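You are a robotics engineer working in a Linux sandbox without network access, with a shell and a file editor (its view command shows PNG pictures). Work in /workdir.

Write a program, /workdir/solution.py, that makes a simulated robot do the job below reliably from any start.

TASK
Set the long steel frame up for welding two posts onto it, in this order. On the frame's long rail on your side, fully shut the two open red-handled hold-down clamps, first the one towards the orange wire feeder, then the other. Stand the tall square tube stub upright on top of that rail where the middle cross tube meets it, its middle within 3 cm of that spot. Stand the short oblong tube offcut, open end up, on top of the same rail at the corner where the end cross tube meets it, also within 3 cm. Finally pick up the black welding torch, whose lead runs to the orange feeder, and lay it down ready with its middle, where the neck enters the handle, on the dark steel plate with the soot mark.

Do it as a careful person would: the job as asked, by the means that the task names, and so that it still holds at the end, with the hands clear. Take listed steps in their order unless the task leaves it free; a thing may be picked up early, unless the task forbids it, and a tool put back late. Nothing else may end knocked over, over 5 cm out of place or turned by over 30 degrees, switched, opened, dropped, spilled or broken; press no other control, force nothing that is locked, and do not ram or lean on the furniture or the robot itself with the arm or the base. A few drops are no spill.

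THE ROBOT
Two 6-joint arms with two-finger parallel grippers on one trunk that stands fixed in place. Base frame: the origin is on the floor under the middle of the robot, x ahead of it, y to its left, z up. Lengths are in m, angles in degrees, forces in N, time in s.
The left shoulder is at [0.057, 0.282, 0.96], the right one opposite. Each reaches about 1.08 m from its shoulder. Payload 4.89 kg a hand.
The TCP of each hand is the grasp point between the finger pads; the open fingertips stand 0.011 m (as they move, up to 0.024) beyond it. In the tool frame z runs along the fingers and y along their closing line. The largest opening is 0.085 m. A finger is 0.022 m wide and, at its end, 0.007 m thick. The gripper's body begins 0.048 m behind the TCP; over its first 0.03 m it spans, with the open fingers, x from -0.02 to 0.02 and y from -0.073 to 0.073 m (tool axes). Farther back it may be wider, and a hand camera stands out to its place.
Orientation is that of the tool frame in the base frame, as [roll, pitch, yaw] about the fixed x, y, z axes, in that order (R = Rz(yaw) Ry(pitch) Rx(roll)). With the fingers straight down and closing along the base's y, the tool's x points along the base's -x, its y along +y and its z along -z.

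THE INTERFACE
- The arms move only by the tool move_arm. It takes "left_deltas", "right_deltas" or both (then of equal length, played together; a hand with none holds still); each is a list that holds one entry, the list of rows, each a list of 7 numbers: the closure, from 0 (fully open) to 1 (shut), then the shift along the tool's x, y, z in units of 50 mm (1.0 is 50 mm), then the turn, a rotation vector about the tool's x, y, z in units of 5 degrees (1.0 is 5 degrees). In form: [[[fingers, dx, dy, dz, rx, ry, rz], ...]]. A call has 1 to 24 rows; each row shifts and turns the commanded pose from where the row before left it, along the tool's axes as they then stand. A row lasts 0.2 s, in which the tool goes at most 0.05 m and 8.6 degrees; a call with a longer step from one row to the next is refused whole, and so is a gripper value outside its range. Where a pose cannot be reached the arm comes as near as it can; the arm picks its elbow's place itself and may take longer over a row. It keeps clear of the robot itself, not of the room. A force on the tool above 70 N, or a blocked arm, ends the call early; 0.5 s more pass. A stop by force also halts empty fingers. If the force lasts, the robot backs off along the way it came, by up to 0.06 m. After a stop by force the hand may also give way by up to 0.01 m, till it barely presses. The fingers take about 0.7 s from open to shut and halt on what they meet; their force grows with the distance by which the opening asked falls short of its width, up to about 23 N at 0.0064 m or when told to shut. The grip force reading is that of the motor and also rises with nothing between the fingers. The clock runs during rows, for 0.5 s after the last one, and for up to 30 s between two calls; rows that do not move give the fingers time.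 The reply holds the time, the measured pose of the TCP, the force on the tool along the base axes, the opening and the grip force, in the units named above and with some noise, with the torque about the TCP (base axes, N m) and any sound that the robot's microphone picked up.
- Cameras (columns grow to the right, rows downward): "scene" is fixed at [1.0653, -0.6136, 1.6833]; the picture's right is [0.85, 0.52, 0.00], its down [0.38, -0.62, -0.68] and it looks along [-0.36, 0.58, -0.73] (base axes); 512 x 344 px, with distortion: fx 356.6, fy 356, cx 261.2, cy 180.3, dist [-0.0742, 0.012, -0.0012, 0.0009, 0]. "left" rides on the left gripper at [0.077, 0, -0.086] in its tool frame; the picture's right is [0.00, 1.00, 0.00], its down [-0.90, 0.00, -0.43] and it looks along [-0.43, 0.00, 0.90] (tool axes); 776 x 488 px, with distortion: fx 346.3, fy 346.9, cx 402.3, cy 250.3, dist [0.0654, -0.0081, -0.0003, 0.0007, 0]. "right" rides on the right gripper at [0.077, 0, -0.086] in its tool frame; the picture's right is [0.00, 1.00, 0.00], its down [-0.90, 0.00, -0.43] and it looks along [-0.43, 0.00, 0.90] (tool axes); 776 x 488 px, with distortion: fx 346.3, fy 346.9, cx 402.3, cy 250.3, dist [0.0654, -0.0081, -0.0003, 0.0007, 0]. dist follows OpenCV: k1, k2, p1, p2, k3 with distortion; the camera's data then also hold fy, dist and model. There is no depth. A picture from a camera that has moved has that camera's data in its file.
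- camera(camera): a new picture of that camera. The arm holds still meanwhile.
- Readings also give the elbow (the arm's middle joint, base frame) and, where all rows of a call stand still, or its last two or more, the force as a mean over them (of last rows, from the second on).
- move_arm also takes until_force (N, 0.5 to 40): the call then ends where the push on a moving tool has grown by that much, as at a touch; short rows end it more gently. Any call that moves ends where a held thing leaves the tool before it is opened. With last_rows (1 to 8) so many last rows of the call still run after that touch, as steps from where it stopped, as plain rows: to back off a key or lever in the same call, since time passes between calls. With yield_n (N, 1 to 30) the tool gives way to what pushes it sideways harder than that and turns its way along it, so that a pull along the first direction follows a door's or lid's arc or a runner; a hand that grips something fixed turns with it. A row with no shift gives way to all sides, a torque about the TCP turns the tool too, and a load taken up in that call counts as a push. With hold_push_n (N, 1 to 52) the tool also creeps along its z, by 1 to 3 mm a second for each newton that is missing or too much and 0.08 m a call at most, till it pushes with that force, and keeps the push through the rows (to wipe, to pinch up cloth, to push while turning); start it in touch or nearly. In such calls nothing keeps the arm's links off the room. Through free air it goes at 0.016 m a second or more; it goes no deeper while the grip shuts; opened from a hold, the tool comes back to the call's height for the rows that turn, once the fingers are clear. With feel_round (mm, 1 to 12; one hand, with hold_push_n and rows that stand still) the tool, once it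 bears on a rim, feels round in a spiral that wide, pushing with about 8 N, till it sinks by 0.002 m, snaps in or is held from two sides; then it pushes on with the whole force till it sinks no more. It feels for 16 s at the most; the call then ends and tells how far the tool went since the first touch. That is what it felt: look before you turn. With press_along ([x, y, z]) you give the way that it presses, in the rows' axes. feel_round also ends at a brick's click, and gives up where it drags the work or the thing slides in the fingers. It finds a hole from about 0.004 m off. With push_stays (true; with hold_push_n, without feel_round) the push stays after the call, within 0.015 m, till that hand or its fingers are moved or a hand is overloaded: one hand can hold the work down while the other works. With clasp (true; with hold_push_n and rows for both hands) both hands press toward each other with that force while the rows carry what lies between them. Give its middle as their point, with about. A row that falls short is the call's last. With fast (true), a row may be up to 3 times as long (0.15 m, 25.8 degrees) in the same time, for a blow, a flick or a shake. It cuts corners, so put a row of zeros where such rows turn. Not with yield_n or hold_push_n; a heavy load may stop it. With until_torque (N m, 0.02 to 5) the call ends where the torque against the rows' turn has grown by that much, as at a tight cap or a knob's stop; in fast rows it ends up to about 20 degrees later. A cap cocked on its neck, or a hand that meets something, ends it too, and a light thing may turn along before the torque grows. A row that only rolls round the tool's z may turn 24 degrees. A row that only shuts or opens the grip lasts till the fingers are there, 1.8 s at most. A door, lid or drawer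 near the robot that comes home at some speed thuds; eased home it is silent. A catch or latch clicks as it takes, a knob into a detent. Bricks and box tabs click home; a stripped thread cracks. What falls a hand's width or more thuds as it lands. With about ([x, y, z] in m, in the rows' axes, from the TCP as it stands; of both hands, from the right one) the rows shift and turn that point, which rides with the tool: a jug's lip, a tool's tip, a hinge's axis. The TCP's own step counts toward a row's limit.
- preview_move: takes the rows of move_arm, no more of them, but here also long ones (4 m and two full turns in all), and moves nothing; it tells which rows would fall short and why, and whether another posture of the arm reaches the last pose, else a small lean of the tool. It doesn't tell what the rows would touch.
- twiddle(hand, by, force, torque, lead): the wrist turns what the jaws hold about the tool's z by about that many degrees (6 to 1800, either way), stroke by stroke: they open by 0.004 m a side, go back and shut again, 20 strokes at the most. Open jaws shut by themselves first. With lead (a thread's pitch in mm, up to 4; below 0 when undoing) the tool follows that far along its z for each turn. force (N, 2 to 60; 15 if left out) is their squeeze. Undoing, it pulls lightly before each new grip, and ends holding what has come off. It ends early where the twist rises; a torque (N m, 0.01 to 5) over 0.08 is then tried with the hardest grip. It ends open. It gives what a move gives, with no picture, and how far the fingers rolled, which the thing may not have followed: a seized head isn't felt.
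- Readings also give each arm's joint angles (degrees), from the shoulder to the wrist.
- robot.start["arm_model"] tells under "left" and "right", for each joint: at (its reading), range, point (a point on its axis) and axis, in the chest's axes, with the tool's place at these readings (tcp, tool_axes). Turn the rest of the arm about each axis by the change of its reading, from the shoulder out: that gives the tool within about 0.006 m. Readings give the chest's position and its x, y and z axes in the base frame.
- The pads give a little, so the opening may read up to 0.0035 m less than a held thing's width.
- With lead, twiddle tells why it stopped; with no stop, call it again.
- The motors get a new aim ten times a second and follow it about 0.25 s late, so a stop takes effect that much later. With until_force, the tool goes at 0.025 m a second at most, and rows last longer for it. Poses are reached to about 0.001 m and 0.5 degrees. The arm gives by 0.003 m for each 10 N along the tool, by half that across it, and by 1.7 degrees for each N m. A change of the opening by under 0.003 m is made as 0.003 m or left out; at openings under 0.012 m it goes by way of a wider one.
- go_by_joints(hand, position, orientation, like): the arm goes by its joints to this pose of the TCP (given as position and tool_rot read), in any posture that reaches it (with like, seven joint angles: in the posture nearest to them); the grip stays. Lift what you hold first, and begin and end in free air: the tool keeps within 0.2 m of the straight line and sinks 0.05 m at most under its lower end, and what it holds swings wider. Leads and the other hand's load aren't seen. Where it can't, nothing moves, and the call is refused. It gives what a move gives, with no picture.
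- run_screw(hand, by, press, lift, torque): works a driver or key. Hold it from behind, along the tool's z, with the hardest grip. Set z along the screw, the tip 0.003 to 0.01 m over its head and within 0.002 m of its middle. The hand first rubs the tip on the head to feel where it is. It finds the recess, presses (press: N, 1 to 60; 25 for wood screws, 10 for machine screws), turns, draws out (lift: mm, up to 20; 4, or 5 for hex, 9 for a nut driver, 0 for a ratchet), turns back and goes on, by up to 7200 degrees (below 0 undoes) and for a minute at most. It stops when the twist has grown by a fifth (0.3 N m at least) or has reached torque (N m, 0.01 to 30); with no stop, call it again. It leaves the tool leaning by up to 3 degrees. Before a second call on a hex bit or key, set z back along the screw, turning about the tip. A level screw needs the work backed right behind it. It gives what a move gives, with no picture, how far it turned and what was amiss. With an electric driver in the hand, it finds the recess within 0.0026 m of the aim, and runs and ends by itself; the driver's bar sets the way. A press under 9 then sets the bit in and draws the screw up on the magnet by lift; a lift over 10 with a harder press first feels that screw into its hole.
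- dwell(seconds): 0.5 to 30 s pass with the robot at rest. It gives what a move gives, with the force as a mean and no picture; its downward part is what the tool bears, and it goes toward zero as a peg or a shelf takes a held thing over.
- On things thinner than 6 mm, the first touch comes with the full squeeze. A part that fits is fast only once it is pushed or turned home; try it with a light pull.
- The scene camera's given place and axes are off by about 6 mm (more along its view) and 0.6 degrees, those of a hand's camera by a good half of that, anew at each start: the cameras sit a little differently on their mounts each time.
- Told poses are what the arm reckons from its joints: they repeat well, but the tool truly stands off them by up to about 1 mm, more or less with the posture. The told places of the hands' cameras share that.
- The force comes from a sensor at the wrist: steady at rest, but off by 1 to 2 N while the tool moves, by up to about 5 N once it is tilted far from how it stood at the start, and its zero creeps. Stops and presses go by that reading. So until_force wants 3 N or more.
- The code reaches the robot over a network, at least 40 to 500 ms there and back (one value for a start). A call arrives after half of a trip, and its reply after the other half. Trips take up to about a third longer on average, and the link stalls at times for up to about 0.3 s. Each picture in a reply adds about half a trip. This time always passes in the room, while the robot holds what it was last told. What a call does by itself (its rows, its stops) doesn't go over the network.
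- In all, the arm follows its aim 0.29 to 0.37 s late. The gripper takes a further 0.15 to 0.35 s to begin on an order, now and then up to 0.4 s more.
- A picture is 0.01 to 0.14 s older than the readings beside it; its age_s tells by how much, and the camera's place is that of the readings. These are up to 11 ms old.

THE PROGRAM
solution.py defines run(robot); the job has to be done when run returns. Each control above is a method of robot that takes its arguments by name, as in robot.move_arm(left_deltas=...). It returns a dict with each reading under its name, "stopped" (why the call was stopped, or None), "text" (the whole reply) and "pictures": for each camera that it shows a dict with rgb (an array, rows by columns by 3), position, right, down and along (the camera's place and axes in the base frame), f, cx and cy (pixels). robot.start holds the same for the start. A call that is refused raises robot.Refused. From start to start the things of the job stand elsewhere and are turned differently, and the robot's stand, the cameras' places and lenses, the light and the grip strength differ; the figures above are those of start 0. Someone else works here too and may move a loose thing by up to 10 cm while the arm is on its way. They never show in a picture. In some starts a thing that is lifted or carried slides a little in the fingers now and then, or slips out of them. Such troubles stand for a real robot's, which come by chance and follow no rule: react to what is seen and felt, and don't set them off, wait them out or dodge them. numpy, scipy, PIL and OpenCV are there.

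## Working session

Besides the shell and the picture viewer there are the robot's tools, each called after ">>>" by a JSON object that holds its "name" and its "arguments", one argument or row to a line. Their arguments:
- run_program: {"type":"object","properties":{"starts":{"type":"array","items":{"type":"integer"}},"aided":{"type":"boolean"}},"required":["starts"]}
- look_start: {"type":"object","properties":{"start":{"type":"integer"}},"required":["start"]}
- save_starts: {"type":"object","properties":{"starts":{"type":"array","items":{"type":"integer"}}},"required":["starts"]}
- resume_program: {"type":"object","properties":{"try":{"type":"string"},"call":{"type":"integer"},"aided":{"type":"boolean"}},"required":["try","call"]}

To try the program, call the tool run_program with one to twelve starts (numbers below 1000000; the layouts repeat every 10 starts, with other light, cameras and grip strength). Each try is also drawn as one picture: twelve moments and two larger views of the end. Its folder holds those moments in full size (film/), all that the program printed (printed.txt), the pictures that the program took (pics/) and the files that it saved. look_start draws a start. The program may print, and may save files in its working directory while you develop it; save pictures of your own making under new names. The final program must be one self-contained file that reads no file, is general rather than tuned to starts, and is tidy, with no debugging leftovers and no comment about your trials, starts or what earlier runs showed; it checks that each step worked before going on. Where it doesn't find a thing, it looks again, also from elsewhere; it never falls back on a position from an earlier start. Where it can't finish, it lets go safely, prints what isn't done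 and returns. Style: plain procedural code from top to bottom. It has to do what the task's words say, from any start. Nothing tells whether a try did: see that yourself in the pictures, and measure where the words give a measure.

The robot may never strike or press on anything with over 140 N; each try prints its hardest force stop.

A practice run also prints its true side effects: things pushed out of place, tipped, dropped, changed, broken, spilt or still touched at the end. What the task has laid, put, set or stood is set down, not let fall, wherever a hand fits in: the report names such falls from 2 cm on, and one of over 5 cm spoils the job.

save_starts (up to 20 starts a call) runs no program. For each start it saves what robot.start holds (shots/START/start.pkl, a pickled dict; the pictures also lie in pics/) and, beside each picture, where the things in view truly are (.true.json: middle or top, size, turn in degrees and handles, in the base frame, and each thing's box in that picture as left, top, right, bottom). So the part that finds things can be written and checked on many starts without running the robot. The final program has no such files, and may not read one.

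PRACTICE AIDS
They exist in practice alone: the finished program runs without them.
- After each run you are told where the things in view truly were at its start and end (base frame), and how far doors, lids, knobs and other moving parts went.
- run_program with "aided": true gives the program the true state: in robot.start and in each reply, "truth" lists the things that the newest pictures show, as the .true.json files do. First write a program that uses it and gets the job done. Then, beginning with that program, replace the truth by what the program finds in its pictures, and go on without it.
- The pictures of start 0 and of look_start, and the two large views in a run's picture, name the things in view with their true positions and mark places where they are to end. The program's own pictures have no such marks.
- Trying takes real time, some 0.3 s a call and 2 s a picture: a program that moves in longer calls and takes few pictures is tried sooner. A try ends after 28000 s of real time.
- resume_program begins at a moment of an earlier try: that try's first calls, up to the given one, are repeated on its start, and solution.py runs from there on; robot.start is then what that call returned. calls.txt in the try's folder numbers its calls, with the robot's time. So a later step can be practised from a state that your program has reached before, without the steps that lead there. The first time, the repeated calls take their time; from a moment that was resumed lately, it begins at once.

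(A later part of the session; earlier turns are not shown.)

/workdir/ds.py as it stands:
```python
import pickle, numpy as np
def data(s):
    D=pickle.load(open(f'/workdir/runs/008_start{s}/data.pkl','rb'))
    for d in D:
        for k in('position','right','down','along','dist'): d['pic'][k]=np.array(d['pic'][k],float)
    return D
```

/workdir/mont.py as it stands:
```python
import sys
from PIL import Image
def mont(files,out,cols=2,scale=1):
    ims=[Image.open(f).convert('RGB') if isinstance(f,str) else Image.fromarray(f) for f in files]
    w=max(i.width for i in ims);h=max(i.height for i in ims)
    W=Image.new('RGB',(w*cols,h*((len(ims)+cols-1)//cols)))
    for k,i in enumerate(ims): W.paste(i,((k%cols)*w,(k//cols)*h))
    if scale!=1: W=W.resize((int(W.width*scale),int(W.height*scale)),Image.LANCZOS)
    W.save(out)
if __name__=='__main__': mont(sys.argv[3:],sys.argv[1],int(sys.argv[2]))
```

```bash
cd /workdir && cat src/p4_find.py src/p5_arm.py
```

```text
# ---------------------------------------------------------------- finding things

def colour_spots(view, colour):
    """Rays to the red or the orange spots of a picture."""
    red, green, blue = np.moveaxis(cv2.GaussianBlur(view['rgb'].astype(np.float32), (0, 0), 0.8), 2, 0)
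    if colour == 'red':
        mask = (red > 1.7 * green) & (red > 1.6 * blue) & (red > 70)
    else:
        mask = (red > 2.1 * blue) & (green > 1.35 * blue) & (red > 1.25 * green) & (red > 90)
    count, _, stats, centres = cv2.connectedComponentsWithStats(mask.astype(np.uint8))
    spots = [centres[k] for k in range(1, count) if 15 <= stats[k, cv2.CC_STAT_AREA] <= 5000]
    return rays(view, np.array(spots)) if spots else np.zeros((0, 3))


def red_places(views):
    """Places in the room where the red spots of two pictures meet."""
    sights = [(view['eye'], colour_spots(view, 'red')) for view in views]
    places = []
    for index, (eye, directions) in enumerate(sights):
        for other_eye, other_directions in sights[:index]:
            for one in directions:
                for other in other_directions:
                    reach = np.linalg.lstsq(np.c_[one, -other], other_eye - eye, rcond=None)[0]
                    here, there = eye + reach[0] * one, other_eye + reach[1] * other
                    if one @ other < 0.97 and reach.min() > 0.1 and np.linalg.norm(here - there) < 0.008:
                        places.append((here + there) / 2)
    return places


def find_jig(views):
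    """The jig's pose, from each pair of red grips that could be the open clamps', refined on the frame's edges."""
    near, far = (np.add(PIVOTS[name], OPEN_HANDLE) for name in ('near', 'far'))
    places, model, guesses = red_places(views), jig_model(), []
    for one in places:
        for other in places:
            span = one - other
            heading = np.degrees(np.arctan2(span[1], span[0]) - np.arctan2(*(near - far)[1::-1]))
            guess = np.r_[(one + other) / 2 - turn(2, heading) @ (near + far) / 2, heading, 0]
            alike = abs(np.linalg.norm(span) - np.linalg.norm(near - far)) < 0.015 and abs(span[2]) < 0.02
            if alike and abs(heading) < 45 and all(np.linalg.norm(guess[:3] - g[:3]) > 0.008 for g in guesses):
                guesses.append(guess)
    found = [fit(views, model, guess, (0.004, 0.004, 0.004, 0.4, 0), blurs=(5, 3, 2, 1, 1)) for guess in guesses]
    pose, score, _ = max(found, key=lambda result: result[1], default=(None, 0, 0))
    return pose if score > 0.4 else None


def relief(view, jig):
    """Per pixel, the height at which the hand or the jig is met before the bench."""
    if 'relief' not in view:
        height, width = view['rgb'].shape[:2]
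        sight = rays(view, grid(np.arange(2, height, 4), np.arange(2, width, 4))[:, ::-1])
        drop = jig[2] + BENCH - view['eye'][2]
        ends = view['eye'] + sight * drop / np.minimum(sight[:, 2:], -1e-3)
        met = view['eye'][2] + drop * first_hit(np.vstack([attached(jig, jig_boxes()), view['hand']]), view['eye'], ends)
        met = cv2.dilate(met.reshape(len(range(2, height, 4)), -1).astype(np.float32), np.ones((3, 3)))
        view['relief'] = cv2.resize(met, (width, height), interpolation=cv2.INTER_NEAREST)
    return view['relief']


def level_rectangles(views, jig, area, height, sides, count):
    """The likeliest poses of a level rectangle at this height and within (x0, x1, y0, y1) of the jig's frame."""
    step = 0.0015
    xs, ys = np.arange(area[0], area[1], step), np.arange(area[2], area[3], step)
    places = to_world(jig, grid(xs, ys, [height])).reshape(len(xs), len(ys), 3)
    field, cover = np.zeros((len(xs), len(ys), 2), np.float32), np.zeros((len(xs), len(ys), 1), np.float32)
    for view in views:
        pixels = project(view, places)
        usable = in_picture(view, pixels) & (sample(relief(view, jig), pixels) < jig[2] + height)
        usable = cv2.erode(usable.astype(np.uint8), np.ones((5, 5)))[..., None]
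        field += usable * edge_field(sample(view['rgb'], pixels))
        cover += usable
    field = cv2.GaussianBlur(field / np.maximum(cover, 1), (0, 0), 1.2)[::2, ::2]
    half = int(np.hypot(*sides) / 4 / step) + 2
    outline = lines(rectangle(-sides[0] / 2, sides[0] / 2, -sides[1] / 2, sides[1] / 2, 0), 0.001)
    headings, scores = np.arange(0, 90 if sides[0] == sides[1] else 180, 6), []
    for heading in headings:
        points, along = outline[:, :3] @ turn(2, heading).T, outline[:, 3:] @ turn(2, heading).T
        kernel = np.zeros((2, 2 * half + 1, 2 * half + 1), np.float32)
        rows, columns = (np.round(points[:, :2] / 2 / step).astype(int) + half).T
        np.add.at(kernel[0], (rows, columns), along[:, 0] ** 2 - along[:, 1] ** 2)
        np.add.at(kernel[1], (rows, columns), -2 * along[:, 0] * along[:, 1])
        scores.append(sum(cv2.filter2D(field[..., k], -1, kernel[k], borderType=cv2.BORDER_CONSTANT) for k in (0, 1)))
    best, choice = np.max(scores, 0) / len(outline), np.argmax(scores, 0)
    peaks = np.argwhere((best == cv2.dilate(best, np.ones((7, 7)))) & (best > 0.15))
    peaks = sorted(peaks, key=lambda peak: -best[tuple(peak)])[:count]
    return [np.r_[places[2 * i, 2 * j], jig[3] + headings[choice[i, j]], 0] for i, j in peaks]


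def find_tubes(views, jig, level, area, others):
    """The tubes that stand or lie at this level of the jig's frame, each as a box whose z is the tube's axis."""
    found = []
    for name, (a, b, length) in TUBES.items():
        for size, tilt in {((a, b, length), 0), ((a, b, length), 90), ((b, a, length), 90)}:
            sides, height = ((length, size[1]), size[0]) if tilt else (size[:2], length)
            tops = level_rectangles(views, jig, area, level + height, sides, 20)
            guesses = [top + [0, 0, -height / 2, 0, tilt] for top in tops]
            for guess in [guess for guess in guesses if distance(others, guess[:3]) > 0.002][:5]:
                pose, score, amount = fit(views, tube_model(size), guess, (0.002, 0.002, 0.001, 4, 0), others)
                if score > 0.45 and amount > 60 and abs(pose[2] - guess[2]) < 0.009:
                    pose[2] = np.clip(pose[2], guess[2], guess[2] + PLATE[2])
                    found.append((score, name, np.r_[pose, np.array(size) / 2]))
    tubes = {}
    for _, name, tube in sorted(found, key=lambda result: -result[0]):
        if name not in tubes and all(distance(other[None], tube[:3]) > 0.008 for other in tubes.values()):
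            tubes[name] = tube
    return tubes


def find_plate(views, jig, others):
    best, plate = 0.4, None
    for top in level_rectangles(views, jig, (BENCH_EDGE - 0.06, 0, *STRIP), BENCH + PLATE[2], PLATE[:2], 6):
        pose, score, amount = fit(views, plate_model(), shifted(top, z=-PLATE[2] / 2), (0.002, 0.002, 0, 2, 0), others)
        if score > best and amount > 120 and bluish(views, pose):
            best, plate = score, np.r_[pose, np.array(PLATE) / 2]
    return plate


def bluish(views, plate):
    """Whether a plate in this pose would be of blued steel, compared with the bench round it."""
    face = grid(np.linspace(-1, 1, 12), np.linspace(-1, 1, 8), [0]) * PLATE / 2
    rim = face[np.abs(face / PLATE).max(1) > 0.49]
    tints = []
    for points in (0.9 * face, 1.35 * rim):
        colours = []
        for view in views:
            pixels = project(view, to_world(plate, points))
            colours.append(sample(view['rgb'], pixels[None])[0][in_picture(view, pixels)] + 10.0)
        red, _, blue = np.vstack(colours).T
        tints.append(np.median(blue / red))
    return tints[0] > 1.1 * tints[1]


def find_torch(views, jig, others):
    """Of the torches with an orange ring on the handle, the one nearest to the feeder's end of the bench."""
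    model, level, rings, found = wire_model(torch_edges), jig[2] + BENCH, [], []
    for view in views:
        for sight in colour_spots(view, 'orange'):
            ring = view['eye'] + sight * (level + 0.04 - view['eye'][2]) / min(sight[2], -1e-3)
            x, y, _ = to_local(jig, ring)
            if BENCH_EDGE < x < 0 and STRIP[0] < y < STRIP[1] + 0.1:
                rings.append(ring)
    support = [sum(np.linalg.norm(ring - other) < 0.015 for other in rings) for ring in rings]
    for ring in [rings[k] for k in np.argsort(support)[::-1]]:
        if any(distance(attached(torch, torch_boxes()), ring) < 0.03 for torch in found):
            continue
        headings = np.arange(-180, 180, 5)
        origins = np.r_[ring[:2], level] - TORCH_RING * turn(2, headings)[:, :, 0]
        nearby = grid(spread(0.006, 0.003), spread(0.006, 0.003), [0], [0], [0])
        closest = sorted(views, key=lambda view: np.linalg.norm(view['eye'] - ring))[:2]
        guesses = np.c_[origins, headings, np.zeros(len(headings))]
        scores = [agreement(seen_edges(closest, model, guess, NOTHING), guess + nearby, 3).max() for guess in guesses]
        pose, score, amount = fit(views, model, guesses[np.argmax(scores)], (0.003, 0.003, 0.002, 1.5, 0), others)
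        if score > 0.4 and amount > 100:
            found.append(pose)
    return max(found, key=lambda pose: to_local(jig, pose[:3])[1], default=None)


# ---------------------------------------------------------------- reach and room

def arm_posture(cell, hand, poses):
    """For each pose of the hand: how much reach is to spare, the arm's bearing, and points along the arm."""
    side, base = SIDES[hand], cell['bases'][hand]
    axes = axes_of(poses)
    wrist = poses[:, :3] + 0.242 * axes[..., 2]
    out = wrist - base
    bearing = np.arctan2(out[:, 1], out[:, 0]) + side * np.arcsin(0.134 / np.hypot(out[:, 0], out[:, 1]).clip(0.14))
    ahead, across, up = np.moveaxis(turn(2, np.degrees(bearing)), 2, 0)
    link = unit(np.cross(across, axes[..., 2]))
    knuckle = wrist - 0.1 * link
    forearm = knuckle + side * 0.127 * across
    far, high = ((forearm - base) * ahead).sum(1), forearm[:, 2] - base[2]
    span = np.hypot(far, high)
    raised = np.arctan2(high, far) + np.arccos(((0.425 ** 2 - 0.392 ** 2 + span ** 2) / (0.85 * span)).clip(-1, 1))
    elbow = base + 0.425 * (np.cos(raised)[:, None] * ahead + np.sin(raised)[:, None] * up)
    twisted = (link * axes[..., 0]).sum(1) < np.cos(np.radians(165))
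    in_line = np.abs((across * axes[..., 2]).sum(1)) > 0.95
    spare = np.where(twisted | in_line | (span < 0.25), -1, 0.808 - span)
    joints = [wrist, knuckle, (knuckle + forearm) / 2] + [forearm + k * (elbow - forearm) for k in np.linspace(0, 1, 6)]
    return spare, np.degrees(bearing), np.stack(joints, 1)


def unwound(cell, hand, pose):
    """The same pose, its heading within half a turn of the arm's bearing."""
    bearing = arm_posture(cell, hand, np.array([pose], float))[1][0]
    return np.r_[pose[:3], bearing + wrap(pose[3] - bearing), pose[4]]


def obstacles(cell, without=()):
    """Boxes round the jig and the loose things, as last seen."""
    boxes = [NOTHING if cell['jig'] is None else attached(cell['jig'], jig_boxes())]
    for name, thing in cell['things'].items():
        if name not in without:
            boxes.append(attached(thing, torch_boxes()) if name == 'torch' else thing[None])
    return np.vstack(boxes)


def parked_pose(hand):
    return np.array([0.45, 0.5 * SIDES[hand], 1.25, 0, 0])


def clearance(cell, hand, poses, points, boxes):
    """Per pose, the room between the boxes and the arm with these points of its hand; -1 where out of reach."""
    poses = np.atleast_2d(poses)
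    spare, _, joints = arm_posture(cell, hand, poses)
    other = parked_pose(other_hand(hand))
    boxes = np.vstack([boxes, [*other[:2], other[2] + 0.17, 0, 0, 0.11, 0.1, 0.2]])
    room = np.full(len(poses), -1.0)
    for k in np.flatnonzero(spare > 0):
        near = boxes[distances(boxes, poses[k:k + 1, :3])[:, 0] < np.linalg.norm(points, axis=1).max() + 0.03]
        room[k] = min(distance(boxes, joints[k]).min() - 0.065, distance(near, to_world(poses[k], points)).min())
    return room


def other_hand(hand):
    return 'right' if hand == 'left' else 'left'


def between(start, end, step, angle):
    """The poses that lead in even steps from one to the other, without the first."""
    count = int(np.ceil(max(np.linalg.norm(end[:3] - start[:3]) / step, np.hypot(*(end[3:] - start[3:])) / angle, 1)))
    return start + (end - start) * np.arange(1, count + 1)[:, None] / count


def corners_by(start, end, height, lane):
    """A way that rises to a height, follows a lane (x0, x1) along the bench, and comes to its end from above."""
    corners = [start]
    for pose, in_lane, z in ((start, False, max(height, start[2])), (start, True, max(height, start[2])),
                             (end, True, height), (end, True, max(height, end[2])), (end, False, max(height, end[2]))):
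        corner = np.r_[np.clip(pose[0], *lane) if in_lane else pose[0], pose[1], z, pose[3:]]
        if not any(np.allclose(corner, other, atol=0.004) for other in (corners[-1], end)):
            corners.append(corner)
    return corners + [end]


def route(cell, hand, start, end, points, boxes, loaded):
    """The corners of a free way, and by how much it lacks room. Loads are kept low and well over the bench."""
    ends = clearance(cell, hand, [start, end], points, boxes)
    heights, lanes = min(start[2], end[2]) + np.r_[np.arange(0, 0.1, 0.015), np.arange(0.12, 0.4, 0.04)], [(0, 2)]
    if not loaded:
        heights = sorted(heights, key=lambda height: abs(height - min(max(start[2], end[2]), heights[0] + 0.2)))
    if cell['jig'] is not None:
        lanes += [((cell['jig'][0] - back) * loaded, cell['jig'][0] - back) for back in (0.16, 0.19, 0.22)]
    best = ([], np.inf)
    for height, lane in ((height, lane) for height in heights for lane in lanes):
        corners = corners_by(start, end, height, lane)
        path = np.vstack([start] + [between(a, b, 0.02, 8) for a, b in zip(corners, corners[1:])])
        if arm_posture(cell, hand, path[1:])[0].min() <= 0:
            continue
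        gone = np.r_[0, np.linalg.norm(np.diff(path[:, :3], axis=0), axis=1).cumsum()]
        needed = np.minimum(ends[0] + 0.1 * gone, max(ends[1], 0.003) + 0.1 * (gone[-1] - gone)).clip(None, 0.025)
        lack = (needed - 0.003 - clearance(cell, hand, path, points, boxes)).max()
        if lack < best[1]:
            best = (corners[1:], lack)
        if lack <= 0:
            break
    return best


# ---------------------------------------------------------------- moving and looking

def hand_axes(reading, hand):
    roll, pitch, yaw = reading[hand + '_tool_rot']
    return turn(2, yaw) @ turn(1, pitch) @ turn(0, roll) @ FLIP


def hand_pose(cell, hand):
    axes = hand_axes(cell['reading'], hand)
    angles = np.degrees([np.arctan2(-axes[0, 1], axes[1, 1]), np.arctan2(axes[2, 0], axes[2, 2])])
    return unwound(cell, hand, np.r_[cell['reading'][hand + '_position'], angles])


def width_of(cell, hand):
    return cell['reading'][hand + '_width']


def backed(pose, length):
    """The pose drawn back along the fingers."""
    return attached(pose, [0, 0, length, 0, 0])


def glide(cell, hand, corners, step=0.04, **guards):
    """Moves the hand straight from corner to corner. Tells whether it did so without being stopped."""
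    pose, axes = hand_pose(cell, hand), hand_axes(cell['reading'], hand) @ FLIP
    closure, rows = cell['closure'][hand], []
    for corner in corners:
        for after in between(pose, np.asarray(corner, float), step, 7):
            turned = axes_of(after) @ FLIP
            swing = np.degrees(cv2.Rodrigues(axes.T @ turned)[0].ravel())
            rows.append([closure, *((after[:3] - pose[:3]) @ axes / 0.05).tolist(), *(swing / 5).tolist()])
            pose, axes = after, turned
        rows.append([closure, 0, 0, 0, 0, 0, 0])
    for first in range(0, len(rows), 24):
        cell['reading'] = cell['robot'].move_arm(**{hand + '_deltas': [rows[first:first + 24]]}, **guards)
        if cell['reading']['stopped']:
            return False
    return True


def set_opening(cell, hand, opening):
    """Opens or shuts the fingers, and tells the width that they came to."""
    closure = float(np.clip(1 - opening / FULL_OPENING, 0, 1))
    if closure != cell['closure'][hand]:
        cell['closure'][hand] = closure
        cell['reading'] = cell['robot'].move_arm(**{hand + '_deltas': [[[closure, 0, 0, 0, 0, 0, 0]]]})
    return width_of(cell, hand)


def travel(cell, hand, end, load=NOTHING, without=(), tolerance=0.0):
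    """Takes the hand, and what it holds, by a free way to a pose. Tells whether it got there."""
    end = unwound(cell, hand, end)
    points = surface(np.vstack([hand_boxes(width_of(cell, hand)), load]))
    corners, lack = route(cell, hand, hand_pose(cell, hand), end, points, obstacles(cell, without), len(load) > 0)
    if lack > tolerance or not glide(cell, hand, corners, 0.03 if len(load) else 0.045):
        return False
    return np.linalg.norm(hand_pose(cell, hand)[:3] - end[:3]) < 0.015


def park(cell, hand):
    if np.linalg.norm(hand_pose(cell, hand)[:3] - parked_pose(hand)[:3]) > 0.02:
        travel(cell, hand, parked_pose(hand), tolerance=0.02)
    set_opening(cell, hand, FULL_OPENING)


def view_of(cell, hand, picture):
    pose = hand_pose(cell, hand)
    return {'eye': picture['position'] + axes_of(pose) @ cell['offsets'][hand],
            'axes': np.array([picture['right'], picture['down'], picture['along']], float),
            'focal': np.array([picture['f'], picture.get('fy', picture['f'])]),
            'centre': np.array([picture['cx'], picture['cy']]),
            'dist': np.array(picture.get('dist', np.zeros(5)), float),
            'rgb': np.ascontiguousarray(picture['rgb']), 'edges': {}, 'pose': pose,
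            'hand': attached(pose, hand_boxes(width_of(cell, hand))[:FINGER_PARTS])}


def look(cell, hand):
    return view_of(cell, hand, cell['robot'].camera(camera=hand)['pictures'][hand])


def in_hand_frame(cell, hand, view):
    """The same view, with the camera's place told in the hand's frame."""
    eye, axes = cell['mounts'][hand]
    return {**view, 'eye': eye + cell['offsets'][hand], 'axes': axes,
            'hand': hand_boxes(width_of(cell, hand))[:FINGER_PARTS]}


def look_from(cell, hand, poses):
    """Pictures from these poses, each drawn back as far as the arm's reach asks."""
    park(cell, other_hand(hand))
    views = []
    for pose in poses:
        choices = np.array([shifted(pose, x=-back) for back in np.arange(0, 0.2, 0.02)])
        choices = choices[arm_posture(cell, hand, choices)[0] > 0.015]
        if len(choices) and travel(cell, hand, choices[0], tolerance=0.01):
            set_opening(cell, hand, FULL_OPENING)
            views.append(look(cell, hand))
    return views
```

```bash
cd /workdir && cat src/p6_survey.py src/p7_clamps.py src/p8_tubes.py
```

```text
# ---------------------------------------------------------------- taking stock

def read_start(robot):
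    """All that the program knows of the work cell, at first only what the robot tells of itself."""
    start = robot.start
    cell = {'robot': robot, 'reading': start, 'jig': None, 'things': {}, 'set_down': set(),
            'bases': {}, 'mounts': {}, 'offsets': {}, 'closure': {}}
    for hand in SIDES:
        axes, picture = hand_axes(start, hand), start['pictures'][hand]
        first_joint = np.array(start['arm_model'][hand]['point'][0])
        cell['bases'][hand] = start['chest position'] + first_joint @ np.array(start['chest axes'])
        cell['mounts'][hand] = (np.subtract(picture['position'], start[hand + '_position']) @ axes,
                                np.array([picture['right'], picture['down'], picture['along']]) @ axes)
        cell['offsets'][hand], cell['closure'][hand] = np.zeros(3), 0.0
    return cell


def true_up_camera(cell, hand, views):
    """Finds how the camera really sits on the hand from where it sees the open fingers."""
    own = [{**in_hand_frame(cell, hand, view), 'hand': NOTHING} for view in views]
    shifts = grid(spread(0.012, 0.0015), spread(0.012, 0.0015), spread(0.016, 0.002), [0], [0])
    pose, score, _ = search(own, finger_model(), np.zeros(5), shifts, (0.001, 0.001, 0.001, 0, 0))
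    if score > 0.4:
        cell['offsets'][hand] = cell['offsets'][hand] - pose[:3]
        for view in views:
            view['eye'] = view['eye'] - axes_of(view['pose']) @ pose[:3]


def locate_jig(cell):
    """Looks ahead with both hands, from further places if need be, till the jig is found."""
    views = []
    for x, tilt, spots in ((0.72, 15, (0.08, 0.32)), (0.6, 20, (0.2, 0.45)), (0.8, 25, (0.15, 0.4))):
        for hand, side in SIDES.items():
            taken = look_from(cell, hand, [(x, side * y - 0.04, 1.2, 0, tilt) for y in spots])
            if taken:
                true_up_camera(cell, hand, taken)
            views += taken
        cell['jig'] = find_jig(views)
        if cell['jig'] is not None:
            return True
    return False


def survey(cell, wanted):
    """Looks along the bench and notes where the loose things are; again from elsewhere if a wanted one is missing."""
    jig, views = cell['jig'], []
    fixed = attached(jig, jig_boxes()[1:])
    for x, z, tilt, spots in ((-0.2, 0.22, 5, np.linspace(-0.52, 0.52, 6)), (-0.24, 0.16, 12, np.linspace(-0.63, 0.63, 7))):
        poses = attached(jig, [(x, y, z, 0, tilt) for y in spots])
        for hand in sorted(SIDES, key=lambda hand: -cell['reading'][hand + '_position'][0]):
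            own = [pose for pose in poses if (pose[1] > 0) == (hand == 'left')]
            own.sort(key=lambda pose: abs(pose[1]))
            views += look_from(cell, hand, own)
        things = {'torch': find_torch(views, jig, fixed)}
        others = fixed if things['torch'] is None else np.vstack([fixed, attached(things['torch'], torch_boxes())])
        things['plate'] = find_plate(views, jig, others)
        for name in set(TUBES) & set(cell['things']):
            if on_goal(cell, name):
                things[name] = refit_tube(views, cell['things'][name], others)
        for level, area in ((BENCH, (BENCH_EDGE - 0.01, 0.05, *STRIP)), (0, (-0.07, 0.07, *STRIP))):
            if any(things.get(name) is None for name in TUBES):
                for name, tube in find_tubes(views, jig, level, area, others).items():
                    things[name] = tube if things.get(name) is None else things[name]
        found = {name: thing for name, thing in things.items() if thing is not None}
        cell['things'].update(found)
        if set(wanted) <= set(found):
            break
    cell['things'] = found
    return set(wanted) <= set(found)


def refit_tube(views, tube, others):
    """The tube as these pictures show it, if it is still about where it was; else None."""
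    shifts = grid(spread(0.012, 0.002), spread(0.012, 0.002), [0], spread(9, 3), [0])
    pose, score, amount = search(views, tube_model(2 * tube[5:]), tube[:5], shifts, (0.001, 0.001, 0, 2, 0), others)
    return np.r_[pose, tube[5:]] if score > 0.42 and amount > 20 else None


def on_goal(cell, name):
    """Whether the tube, as last seen, stands upright and well supported on its spot of the rail."""
    tube = cell['things'].get(name)
    if tube is None or abs(tube[4]) > 1:
        return False
    x, y, z = to_local(cell['jig'], tube[:3]) - GOALS[name]
    return abs(x) < 0.011 and abs(y) < 0.018 and abs(z - tube[7]) < 0.012


# ---------------------------------------------------------------- clamps

def grip_seen_at(cell, hand, place):
    """The point nearest to this place on a line of sight to a red grip, or None if no grip is seen near it."""
    view = look(cell, hand)
    points = [view['eye'] + sight * (sight @ (place - view['eye'])) for sight in colour_spots(view, 'red')]
    return min([point for point in points if np.linalg.norm(point - place) < 0.018],
               key=lambda point: np.linalg.norm(point - place), default=None)


def swing_handle(cell, hand, pivot):
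    """Takes the open handle between the fingers and swings it down as far as it goes lightly."""
    arc = [attached(pivot, (-0.055 * np.cos(angle), 0, 0.055 * np.sin(angle), 0, 20))
           for angle in np.radians([69, 57, 45, 35, 27])]
    arc = [backed(pose, 0.008) for pose in arc]
    if glide(cell, hand, [backed(arc[0], 0.05), arc[0]], 0.02) and set_opening(cell, hand, 0) > 0.01:
        glide(cell, hand, arc[1:], 0.02)
    set_opening(cell, hand, 0.035)
    glide(cell, hand, [backed(hand_pose(cell, hand), 0.04)], 0.02)


def press_handle(cell, hand, pivot):
    """Presses the lowered handle over its dead point with the fingertips. Tells whether it then lies fully down."""
    tips = attached(pivot, (-0.052, 0, 0.01, 0, 20))
    shut = attached(tips, (0.008, 0, 0.024, 0, 0))
    above = shifted(shut, z=0.03)
    glide(cell, hand, [above], 0.02)
    set_opening(cell, hand, 0)
    heights = []
    for force in (6, 40, 6, None, 6):
        if force:
            touched = not glide(cell, hand, [shifted(shut, z=-0.035 if force > 6 else -0.012)], 0.003, until_force=force)
        else:
            touched = glide(cell, hand, [shifted(shut, z=-0.022)], 0.002) or True
        if not touched:
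            break
        if force == 6:
            heights.append(hand_pose(cell, hand)[2])
            if heights[-1] < heights[0] - 0.003:
                break
        else:
            glide(cell, hand, [above], 0.01)
    glide(cell, hand, [shifted(above, z=0.01)], 0.02)
    return touched and (heights[-1] < heights[0] - 0.003 or heights[-1] < shut[2] + 0.007)


def shut_clamp(cell, name):
    pivot = attached(cell['jig'], (*PIVOTS[name], 0, 0))
    hand = 'left' if pivot[1] > 0 else 'right'
    watch = attached(pivot, (-0.06, 0, 0.15, 0, 20))
    park(cell, other_hand(hand))
    pressed = False
    for _ in range(4):
        if not travel(cell, hand, watch, tolerance=0.01):
            continue
        set_opening(cell, hand, 0.045)
        for handle in (OPEN_HANDLE, SHUT_HANDLE):
            seen = grip_seen_at(cell, hand, to_world(pivot, handle))
            if seen is not None:
                break
        if pressed and seen is not None and handle == SHUT_HANDLE:
            return True
        if seen is not None:
            pivot = attached(pivot, (0, to_local(pivot, seen)[1], 0, 0, 0))
        if seen is None or handle == OPEN_HANDLE:
            swing_handle(cell, hand, pivot)
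        pressed = press_handle(cell, hand, pivot)
        glide(cell, hand, [watch], 0.03)
    return False


# ---------------------------------------------------------------- tubes
# A held tube is a box in the hand's frame; the fingers close along its y.

def ways(tube):
    """The boxes that describe this same tube, one for each side from which it can be taken."""
    x, y, z, heading, tilt, a, b, c = tube
    if abs(tilt) < 45:
        return [np.array([x, y, z, heading + 90 * k, 0, *((a, b), (b, a))[k % 2], c]) for k in range(4)]
    return [np.array([x, y, z, heading + 180 * k, -90, a, b, c]) for k in range(2)]


def holding_pose(way, held):
    """Where the hand is when the tube that it holds is at this place."""
    angles = [way[3], way[4] - held[4]]
    return np.r_[way[:3] - axes_of([0, 0, 0, *angles]) @ held[:3], angles]


def foot_of(box):
    return box[..., 2] - height_of(box) / 2


def deepest_hold(way, tilt, raised, final_tilt):
    """The deepest hold that keeps the fingertips off the ground, both as the tube is and as it is to be."""
    for depth in np.arange(0.004, 0.023, 0.002):
        held = np.r_[0, 0, -depth, 0, way[4] - tilt, way[5:]]
        held[:3] = to_world(held, (0, 0, -raised))
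        fingers = hand_boxes(2 * way[6])[:FINGER_PARTS]
        attitudes = (way, np.r_[way[:4], final_tilt, way[5:]])
        if all(foot_of(attached(holding_pose(w, held), fingers)).min() > foot_of(w) + 0.0065 for w in attitudes):
            return held
    return None


def merit(cell, hand, name, way, held, opening):
    """How well the hand fits in to take or leave the tube in this way; None where it doesn't."""
    pose = holding_pose(way, held)
    line = np.array([backed(pose, length) for length in (0, 0.04, 0.09)] + [shifted(pose, z=0.02)])
    spare, bearing, _ = arm_posture(cell, hand, line)
    if spare.min() <= 0 or not -46 < pose[4] < 78:
        return None
    boxes, points = obstacles(cell, [name]), surface(hand_boxes(opening))
    ground = boxes[:, 2] + height_of(boxes) / 2 < foot_of(way) + 0.008
    room = clearance(cell, hand, line, points, boxes[~ground]).min()
    if room < 0.003 or distance(boxes[ground], to_world(pose, points)).min() < 0.002:
        return None
    return min(room, 0.02) + 0.2 * min(spare.min(), 0.04) - 0.00004 * abs(wrap(pose[3] - bearing[0]))


def best_place(cell, hand, name, held, targets):
    """Of the targets, each a tube's box and what it costs, the way in which the held tube is best set down."""
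    best = (-np.inf, None)
    for target, cost in targets:
        for way in ways(target):
            if np.allclose(way[5:], held[5:]):
                score = merit(cell, hand, name, way, held, 2 * held[6] + 0.025)
                if score is not None and score - cost > best[0]:
                    best = (score - cost, way)
    return best


def plan_move(cell, name, tube, targets):
    """The best hand, way, hold and finger opening with which to bring the tube to one of the targets."""
    final_tilt, picks = ways(targets[0][0])[0][4], []
    for way in ways(tube):
        liked = 36 if way[4] == 0 else (-20 if final_tilt == 0 else 0)
        for tilt, raised in grid(np.arange(-44, 61, 8), [0, 0.015] if tube[7] > 0.03 else [0]):
            held = deepest_hold(way, tilt, raised, final_tilt) if tilt + final_tilt - way[4] < 78 else None
            if held is None:
                continue
            for hand in SIDES:
                for slack in (0.04, 0.02):
                    opening = min(2 * way[6] + slack, FULL_OPENING)
                    score = merit(cell, hand, name, way, held, opening)
                    if score is not None:
                        score += 0.3 * (opening - 2 * way[6]) - 0.0002 * abs(tilt - liked) - 0.3 * raised
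                        picks.append((score, hand, way, held, opening))
    best = (-np.inf, None)
    for score, hand, way, held, opening in sorted(picks, key=lambda pick: -pick[0]):
        if score + 0.028 > best[0]:
            total = score + best_place(cell, hand, name, held, targets)[0]
            if total > best[0]:
                best = (total, (hand, way, held, opening, targets))
    return best[1]


def plan_tube(cell, name):
    """A move straight to the goal, or else to a free spot of the bench from which the goal can be reached."""
    jig, tube, size = cell['jig'], cell['things'][name], np.array(TUBES[name]) / 2
    goal = np.add(GOALS[name], (0, 0, size[2]))
    goals = [(attached(jig, (*goal, heading, 0, *size)), 0.012 * (heading % 90 != 0)) for heading in range(0, 180, 15)]
    plan = plan_move(cell, name, tube, goals)
    if plan is not None:
        return plan
    boxes = obstacles(cell, [name])[1:]
    spots = to_world(jig, grid([-0.2, -0.16], np.arange(-0.4, 0.41, 0.05), [BENCH + height_of(tube) / 2]))
    spots = sorted(spots[distance(boxes, spots) > 0.06], key=lambda spot: abs(spot[1]))
    for spot in spots[:4]:
        for heading in (0, 45, 135, 90):
            halfway = np.r_[spot, heading, tube[4:]]
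            if plan_move(cell, name, halfway, goals) is not None:
                plan = plan_move(cell, name, tube, [(halfway, 0)])
                if plan is not None:
                    return plan
    return None


def holds(cell, hand, width):
    return abs(width_of(cell, hand) - width) < 0.007


def seen_in_hand(cell, hand, held):
    """How the tube really sits in the fingers; as supposed where the picture doesn't show it."""
    view, model = in_hand_frame(cell, hand, look(cell, hand)), tube_model(2 * held[5:])
    found = []
    for reach, step, angle in ((0.006, 0.0015, 6), (0.033, 0.003, 36)):
        shifts = grid(spread(reach, step), [0], spread(reach, step), [0], spread(angle, angle / 6))
        found.append(search([view], model, held[:5] * [1, 0, 1, 0, 1], shifts, (0.001, 0.0005, 0.001, 0, 2)))
    pose, score, _ = found[1] if found[1][1] > found[0][1] + 0.05 else found[0]
    return np.r_[pose, held[5:]] if score > 0.35 else held


def has_slid(held, before):
    return np.linalg.norm(held[:3] - before[:3]) > 0.009 or abs(held[4] - before[4]) > 9


def pick_tube(cell, name, hand, way, held, opening):
    """Comes up to the tube, looking on the way, grips and lifts it. Returns where it was, or None."""
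    park(cell, other_hand(hand))
    set_opening(cell, hand, opening)
    if not travel(cell, hand, backed(holding_pose(way, held), 0.09)):
        return None
    others = obstacles(cell, [name])[1:]
    for here, ahead in ((0.09, 0.045), (0.045, 0), (0, 0)):
        way = refit_tube([look(cell, hand)], way, others)
        if way is None:
            break
        pose = unwound(cell, hand, holding_pose(way, held))
        if here and not glide(cell, hand, [backed(pose, here), backed(pose, ahead)], 0.006, until_force=10):
            break
    else:
        set_opening(cell, hand, 0)
        if holds(cell, hand, 2 * way[6]):
            pose, points = hand_pose(cell, hand), surface(np.vstack([hand_boxes(2 * way[6]), held]))
            lifts = [shifted(backed(pose, back), z=up) for back, up in ((0, 0.045), (0.04, 0.02), (0.08, 0.005))]
            room = clearance(cell, hand, lifts, points, others).clip(None, 0.015)
            glide(cell, hand, [lifts[room.argmax()]], 0.015)
            return way
    let_go(cell, hand, opening)
    return None


def let_go(cell, hand, opening):
    set_opening(cell, hand, opening)
    glide(cell, hand, [backed(hand_pose(cell, hand), 0.08)], 0.02)


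def set_tube_down(cell, name, hand, held, targets):
    """Carries the tube to a target and lowers it till it bears. Tells whether it stands there, still held."""
    for _ in range(4):
        way = best_place(cell, hand, name, held, targets)[1]
        if way is None or not holds(cell, hand, 2 * held[6]):
            return False
        arrived = travel(cell, hand, shifted(holding_pose(way, held), z=0.035), held[None], [name])
        before, held[:] = held.copy(), seen_in_hand(cell, hand, held)
        if not arrived or has_slid(held, before):
            continue
        pose = unwound(cell, hand, holding_pose(way, held))
        touched = not glide(cell, hand, [shifted(pose, z=0.025), shifted(pose, z=-0.012)], 0.003, until_force=4)
        if touched and holds(cell, hand, 2 * held[6]):
            held[:] = seen_in_hand(cell, hand, held)
            tube = attached(hand_pose(cell, hand), held)
            if np.linalg.norm(tube[:3] - way[:3]) < 0.012 and abs(tube[4] - way[4]) < 9:
                cell['things'][name] = np.r_[tube[:2], way[2:]]
                return True
        glide(cell, hand, [shifted(hand_pose(cell, hand), z=0.03)], 0.015)
    return False


def move_tube(cell, name, plan, fussy):
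    """Carries a plan out. A fussy move sets a tube back that has slid at the lift, to take it afresh."""
    hand, way, planned, opening, targets = plan
    source = pick_tube(cell, name, hand, way, planned, opening)
    cell['things'].pop(name)
    cell['set_down'].discard(name)
    if source is None:
        return
    held = seen_in_hand(cell, hand, planned).copy()
    stands = not (fussy and has_slid(held, planned)) and set_tube_down(cell, name, hand, held, targets)
    stands = stands or set_tube_down(cell, name, hand, held, [(source, 0)])
    if not stands and holds(cell, hand, 2 * held[6]):
        lower_anywhere(cell, name, hand, held, source)
    let_go(cell, hand, min(2 * held[6] + 0.025, FULL_OPENING))
    if stands:
        tube = refit_tube([look(cell, hand)], cell['things'].pop(name), obstacles(cell)[1:])
        cell['set_down'].add(name)
        if tube is not None:
            cell['things'][name] = tube


def lower_anywhere(cell, name, hand, held, source):
    """Brings a tube that can't be set down properly back over the bench, and down till something bears it."""
    travel(cell, hand, shifted(holding_pose(source, held), z=0.05), held[None], [name], tolerance=0.01)
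    glide(cell, hand, [shifted(hand_pose(cell, hand), z=-0.3)], 0.004, until_force=5)


def stand_tube(cell, name):
    for attempt in range(10):
        if name not in cell['things'] and not survey(cell, [name]):
            return False
        if name in cell['set_down'] and on_goal(cell, name):
            return True
        plan = plan_tube(cell, name)
        if plan is None:
            return False
        move_tube(cell, name, plan, attempt < 4)
    return name in cell['set_down'] and on_goal(cell, name)
```

```bash
cd /workdir && cat src/p9_torch.py src/z_trace.py dev.py lg.sh
```

```text
# ---------------------------------------------------------------- torch

def depth_on_plate(plate, torch):
    """How far inside the plate's edge the torch's middle and the front of its head lie."""
    return (plate[5:7] - np.abs(to_local(plate, to_world(torch, [(0, 0, 0), (-0.045, 0, 0)]))[:, :2])).min()


def plan_torch(cell):
    """The hand, its tilt and the torch's pose on the plate that leave most room, with the least turn."""
    torch, plate = cell['things']['torch'], cell['things']['plate']
    boxes, body, options = obstacles(cell, ['torch', 'plate'])[1:], surface(torch_boxes()), []
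    for turned, x, y in grid(spread(40, 8), spread(0.02, 0.005), spread(0.02, 0.005)):
        heading = cell['jig'][3] - 88 + turned
        rest = turn(2, heading) @ np.add(TORCH_REST, (x, y, 0))
        target = np.r_[plate[:2] - rest[:2], cell['jig'][2] + BENCH + PLATE[2], heading, 0]
        depth = depth_on_plate(plate, target)
        overhang = BENCH_EDGE - to_local(cell['jig'], to_world(target, (-0.17, 0, 0)))[0]
        if depth > 0.008 and overhang < -0.015:
            room = distance(boxes, to_world(target, body[::4])).min()
            if room > 0.006:
                score = min(room, 0.022) + 0.5 * min(depth, 0.015) - 0.0003 * abs(turned) - 0.25 * np.hypot(x, y)
                options.append((score, target))
    points = surface(hand_boxes(FULL_OPENING))
    for _, target in sorted(options, key=lambda option: -option[0]):
        for hand, tilt in ((hand, tilt) for hand in SIDES for tilt in (10, 20)):
            grips = [attached(pose, (*TORCH_GRIP, 0, tilt)) for pose in (torch, target)]
            if clearance(cell, hand, grips + [shifted(grip, z=0.1) for grip in grips], points, boxes).min() > 0.005:
                return hand, tilt, target
    return None


def pick_torch(cell, hand, tilt):
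    """Comes down on the torch's head, clear of the trigger, looking on the way, and grips it."""
    torch, model = cell['things']['torch'], wire_model(torch_edges)
    park(cell, other_hand(hand))
    set_opening(cell, hand, FULL_OPENING)
    if not travel(cell, hand, shifted(attached(torch, (*TORCH_GRIP, 0, tilt)), z=0.12)):
        return False
    shifts = grid(spread(0.012, 0.003), spread(0.012, 0.003), [0], spread(6, 2), [0])
    for here, ahead in ((0.12, 0.055), (0.055, 0), (0, 0)):
        torch, score, _ = search([look(cell, hand)], model, torch, shifts, (0.001, 0.001, 0, 1, 0))
        if score < 0.35:
            return False
        grip = unwound(cell, hand, attached(torch, (*TORCH_GRIP, 0, tilt)))
        if here and not glide(cell, hand, [shifted(grip, z=here), shifted(grip, z=ahead)], 0.006, until_force=10):
            return False
    set_opening(cell, hand, 0)
    return holds(cell, hand, 0.057)


def move_torch(cell, hand, tilt, target):
    """Carries the torch low over the bench and lowers it till it bears. Tells whether it was set down."""
    set_down = False
    if pick_torch(cell, hand, tilt):
        load = torch_boxes()
        load[:, :3] = to_local((*TORCH_GRIP, 0, tilt), load[:, :3])
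        load[:, 4] -= tilt
        if glide(cell, hand, [shifted(hand_pose(cell, hand), z=0.04)], 0.01):
            travel(cell, hand, shifted(attached(target, (*TORCH_GRIP, 0, tilt)), z=0.036), load, ['torch', 'plate'], 0.004)
        if width_of(cell, hand) > 0.015:
            floor = cell['jig'][2] + BENCH + TORCH_GRIP[2] - 0.008
            pose = hand_pose(cell, hand)
            glide(cell, hand, [shifted(pose, z=floor - pose[2])], 0.003, until_force=7)
            set_down = width_of(cell, hand) > 0.015
    set_opening(cell, hand, FULL_OPENING)
    glide(cell, hand, [shifted(hand_pose(cell, hand), z=0.12)], 0.025)
    cell['things'].pop('torch')
    return set_down


def lay_torch(cell):
    set_down = False
    for _ in range(7):
        if not survey(cell, ['torch', 'plate']):
            return False
        if set_down and depth_on_plate(cell['things']['plate'], cell['things']['torch']) > 0.005:
            return True
        plan = plan_torch(cell)
        if plan is None:
            return False
        set_down = move_torch(cell, *plan)
    return False


# ---------------------------------------------------------------- the job

def do_job(cell):
    """Takes the steps in their order, and returns what is left undone."""
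    steps = ['shut the near clamp', 'shut the far clamp', 'stand the stub', 'stand the offcut', 'lay the torch']
    if not locate_jig(cell):
        return steps
    for done, name in enumerate(PIVOTS):
        if not shut_clamp(cell, name):
            return steps[done:]
    survey(cell, [*TUBES, 'torch', 'plate'])
    for done, name in enumerate(TUBES, 2):
        if not stand_tube(cell, name):
            return steps[done:]
    if not lay_torch(cell):
        return steps[4:]
    return [step for step, name in zip(steps[2:], TUBES) if not stand_tube(cell, name)]


def run(robot):
    cell = read_start(robot)
    undone = do_job(cell)
    for hand in SIDES:
        park(cell, hand)
    print('Not done: ' + '; '.join(undone) if undone else 'All steps are done.')


# ======== development tracing
import time as _time, pickle as _pickle
np.set_printoptions(precision=3, suppress=True, linewidth=250)
_LOG, _DEPTH, _CALLS = [], [0], []
def _fmt(v):
        if 'robot' in v or 'rgb' in v or 'solid' in v: return ''
        return '{' + ' '.join(f'{k}:{_fmt(x)}' for k, x in v.items()) + '}'
    if isinstance(v, np.ndarray): return ('[' + ' '.join('%.3f' % x if abs(x) < 1.5 else '%.0f' % x for x in v) + ']') if v.ndim == 1 and len(v) < 10 else ''
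    if isinstance(v, (list, tuple)): return '' if len(v) > 6 else '(' + ' '.join(s for s in map(_fmt, v) if s) + ')'
    if isinstance(v, (float, np.floating)): return '%.3f' % v
    return str(v)
def _trace(name, args=True):
    f = globals()[name]
    def g(*a, **k):
        i = len(_LOG); _LOG.append(''); _DEPTH[0] += 1; t = _time.process_time()
        head = ' ' * _DEPTH[0] + name + (' ' + _fmt(a)[1:-1] if args else '') + (_fmt(k) if k else '')
        _LOG[i] = head
        try: r = f(*a, **k)
        finally: _DEPTH[0] -= 1
        t = _time.process_time() - t
        _LOG[i] = head + ' -> ' + _fmt(r) + (' %.0fs' % t if t > 2 else '')
        if name == 'survey': _LOG[i] += _fmt(a[0]['things'])
        if name == 'true_up_camera': _LOG[i] += _fmt(a[0]['offsets'])
        return r
    globals()[name] = g
for _n in 'shut_clamp grip_seen_at swing_handle press_handle survey stand_tube seen_in_hand pick_tube set_tube_down lower_anywhere lay_torch pick_torch move_torch travel park plan_torch plan_tube'.split(): _trace(_n)
for _n in 'find_jig search route move_tube true_up_camera depth_on_plate'.split()[:-1]: _trace(_n, False)
class _Robot:
    def __init__(s, r): s.r = r; s.start = r.start; s.Refused = r.Refused; s.n = 0
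    def camera(s, camera):
        r = s.r.camera(camera=camera); s.n += 1
        tr = ' '.join('%s%s/%s/%s' % (t['name'].split()[-1], t['centre'], t['yaw'], t['tilt']) for t in r.get('truth', []) if t['name'].split()[-1] in ('stub', 'offcut', 'torch') and 'silver' not in t['name'])
        _LOG.append(' ' * _DEPTH[0] + f' #{s.n} PIC {camera} {tr}'); _CALLS.append((s.n, camera, _CELL[0]['reading'], {k: v.copy() for k, v in _CELL[0]['offsets'].items()}, _CELL[0]['jig'], dict(_CELL[0]['things']), r.get('truth'))); return r
    def move_arm(s, **k):
        r = s.r.move_arm(**k); s.n += 1; h = 'left' if 'left_deltas' in k else 'right'
        heard = [l for l in r['text'].split('\n') if l.startswith('heard')]
        _LOG.append(' ' * _DEPTH[0] + f" #{s.n} mv {h[0]} t{r['time']:.0f} {_fmt(np.array(r[h + '_position']))} z{r[h + '_position'][2]:.4f} F{r[h + '_wrist_force']} w{r[h + '_width']:.4f} {'uf%s' % k['until_force'] if 'until_force' in k else ''} {'STOP ' + r['stopped'][-75:] if r['stopped'] else ''} {heard or ''}")
        return r
_CELL, _read_start, _run = [None], read_start, run
def read_start(robot):
    _CELL[0] = _read_start(robot); return _CELL[0]
def run(robot):
    try: _run(_Robot(robot))
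    finally:
        open('log.txt', 'w').write('\n'.join(_LOG))
        _pickle.dump([(c[0], c[1], {k: v for k, v in c[2].items() if k not in ('pictures', 'truth')}) + c[3:] for c in _CALLS] + [{k: _CELL[0][k] for k in ('mounts', 'bases')}], open('calls.pkl', 'wb'))
import numpy as np, cv2, glob
np.set_printoptions(precision=4,suppress=True,linewidth=170)
G={'np':np,'cv2':cv2,'NOTHING':np.zeros((0,8)),'FAINT_EDGE':0.02}
for f in sorted(glob.glob('/workdir/src/p*.py')): exec(compile(open(f).read(),f,'exec'),G)
globals().update(G)
from ds import data
from mont import mont
FL=np.diag([-1.,1,-1])
def rawview(p):
    return dict(eye=np.array(p['position'],float),axes=np.array([p['right'],p['down'],p['along']],float),focal=np.array([p['f'],p['fy']]),centre=np.array([p['cx'],p['cy']]),dist=np.array(p['dist'],float),rgb=p['rgb'],edges={},hand=np.zeros((0,8)))
def draw(view,pts,im=None,col=(0,255,0),k=1):
    if im is None: im=cv2.resize(view['rgb'],None,fx=k,fy=k,interpolation=cv2.INTER_CUBIC)
    for u in project(view,pts): cv2.circle(im,(int(round((u[0]+.5)*k-.5)),int(round((u[1]+.5)*k-.5))),0 if k<2 else 1,col,-1)
    return im
import pickle
OFFS=pickle.load(open('/workdir/v/offs.pkl','rb'))
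def pose5(P,R):
    F=R@FL; y=F[:,1]; h=np.degrees(np.arctan2(-y[0],y[1])); t=np.degrees(np.arctan2(F[2,0],F[2,2])); return np.r_[P,h,t]
def dview(s,d,corr=True):
    v=rawview(d['pic']); P,R=d['pose']
    if corr: v['eye']=v['eye']+R@FL@OFFS[(s-20)*2+(d['cam']=='right')]
    v['pose']=pose5(P,R)
    if 'hand_boxes' in G: v['hand']=attached(v['pose'],hand_boxes(d['width'])[:G['FINGER_PARTS']])
    return v
def plan(view,x0,x1,y0,y1,z,res=0.0005,lines_=True):
    X=grid(np.arange(x0,x1,res),np.arange(y0,y1,res),[z]).reshape(len(np.arange(x0,x1,res)),-1,3)
    im=cv2.remap(view['rgb'],project(view,X).astype(np.float32),None,cv2.INTER_CUBIC)
    if lines_:
        for x in np.arange(np.ceil(x0*50-1e-6)/50,x1,0.02):
            r=int(round((x-x0)/res)); im[r,::4]=(0,255,255); cv2.putText(im,'%.2f'%x,(0,r-1),0,0.35,(255,255,0),1)
        for y in np.arange(np.ceil(y0*50-1e-6)/50,y1,0.02):
            r=min(int(round((y-y0)/res)),im.shape[1]-1); im[::4,r]=(0,255,255); cv2.putText(im,'%.2f'%y,(r+1,10),0,0.33,(255,255,0),1)
    return im
# usage: lg.sh dir [from to]  compact log
grep -v "^ *route\|^ *park" runs/$1/log.txt | grep -v " mv . .*\]  *z[0-9.]* F\[[^]]*\] w[0-9.]*  *$" | sed 's/changed by as much as was asked; the commanded pose is now the measured one//; s/the commanded pose is now the measured one//' | cut -c1-${W:-210} | sed -n "${2:-1},${3:-400}p"
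```

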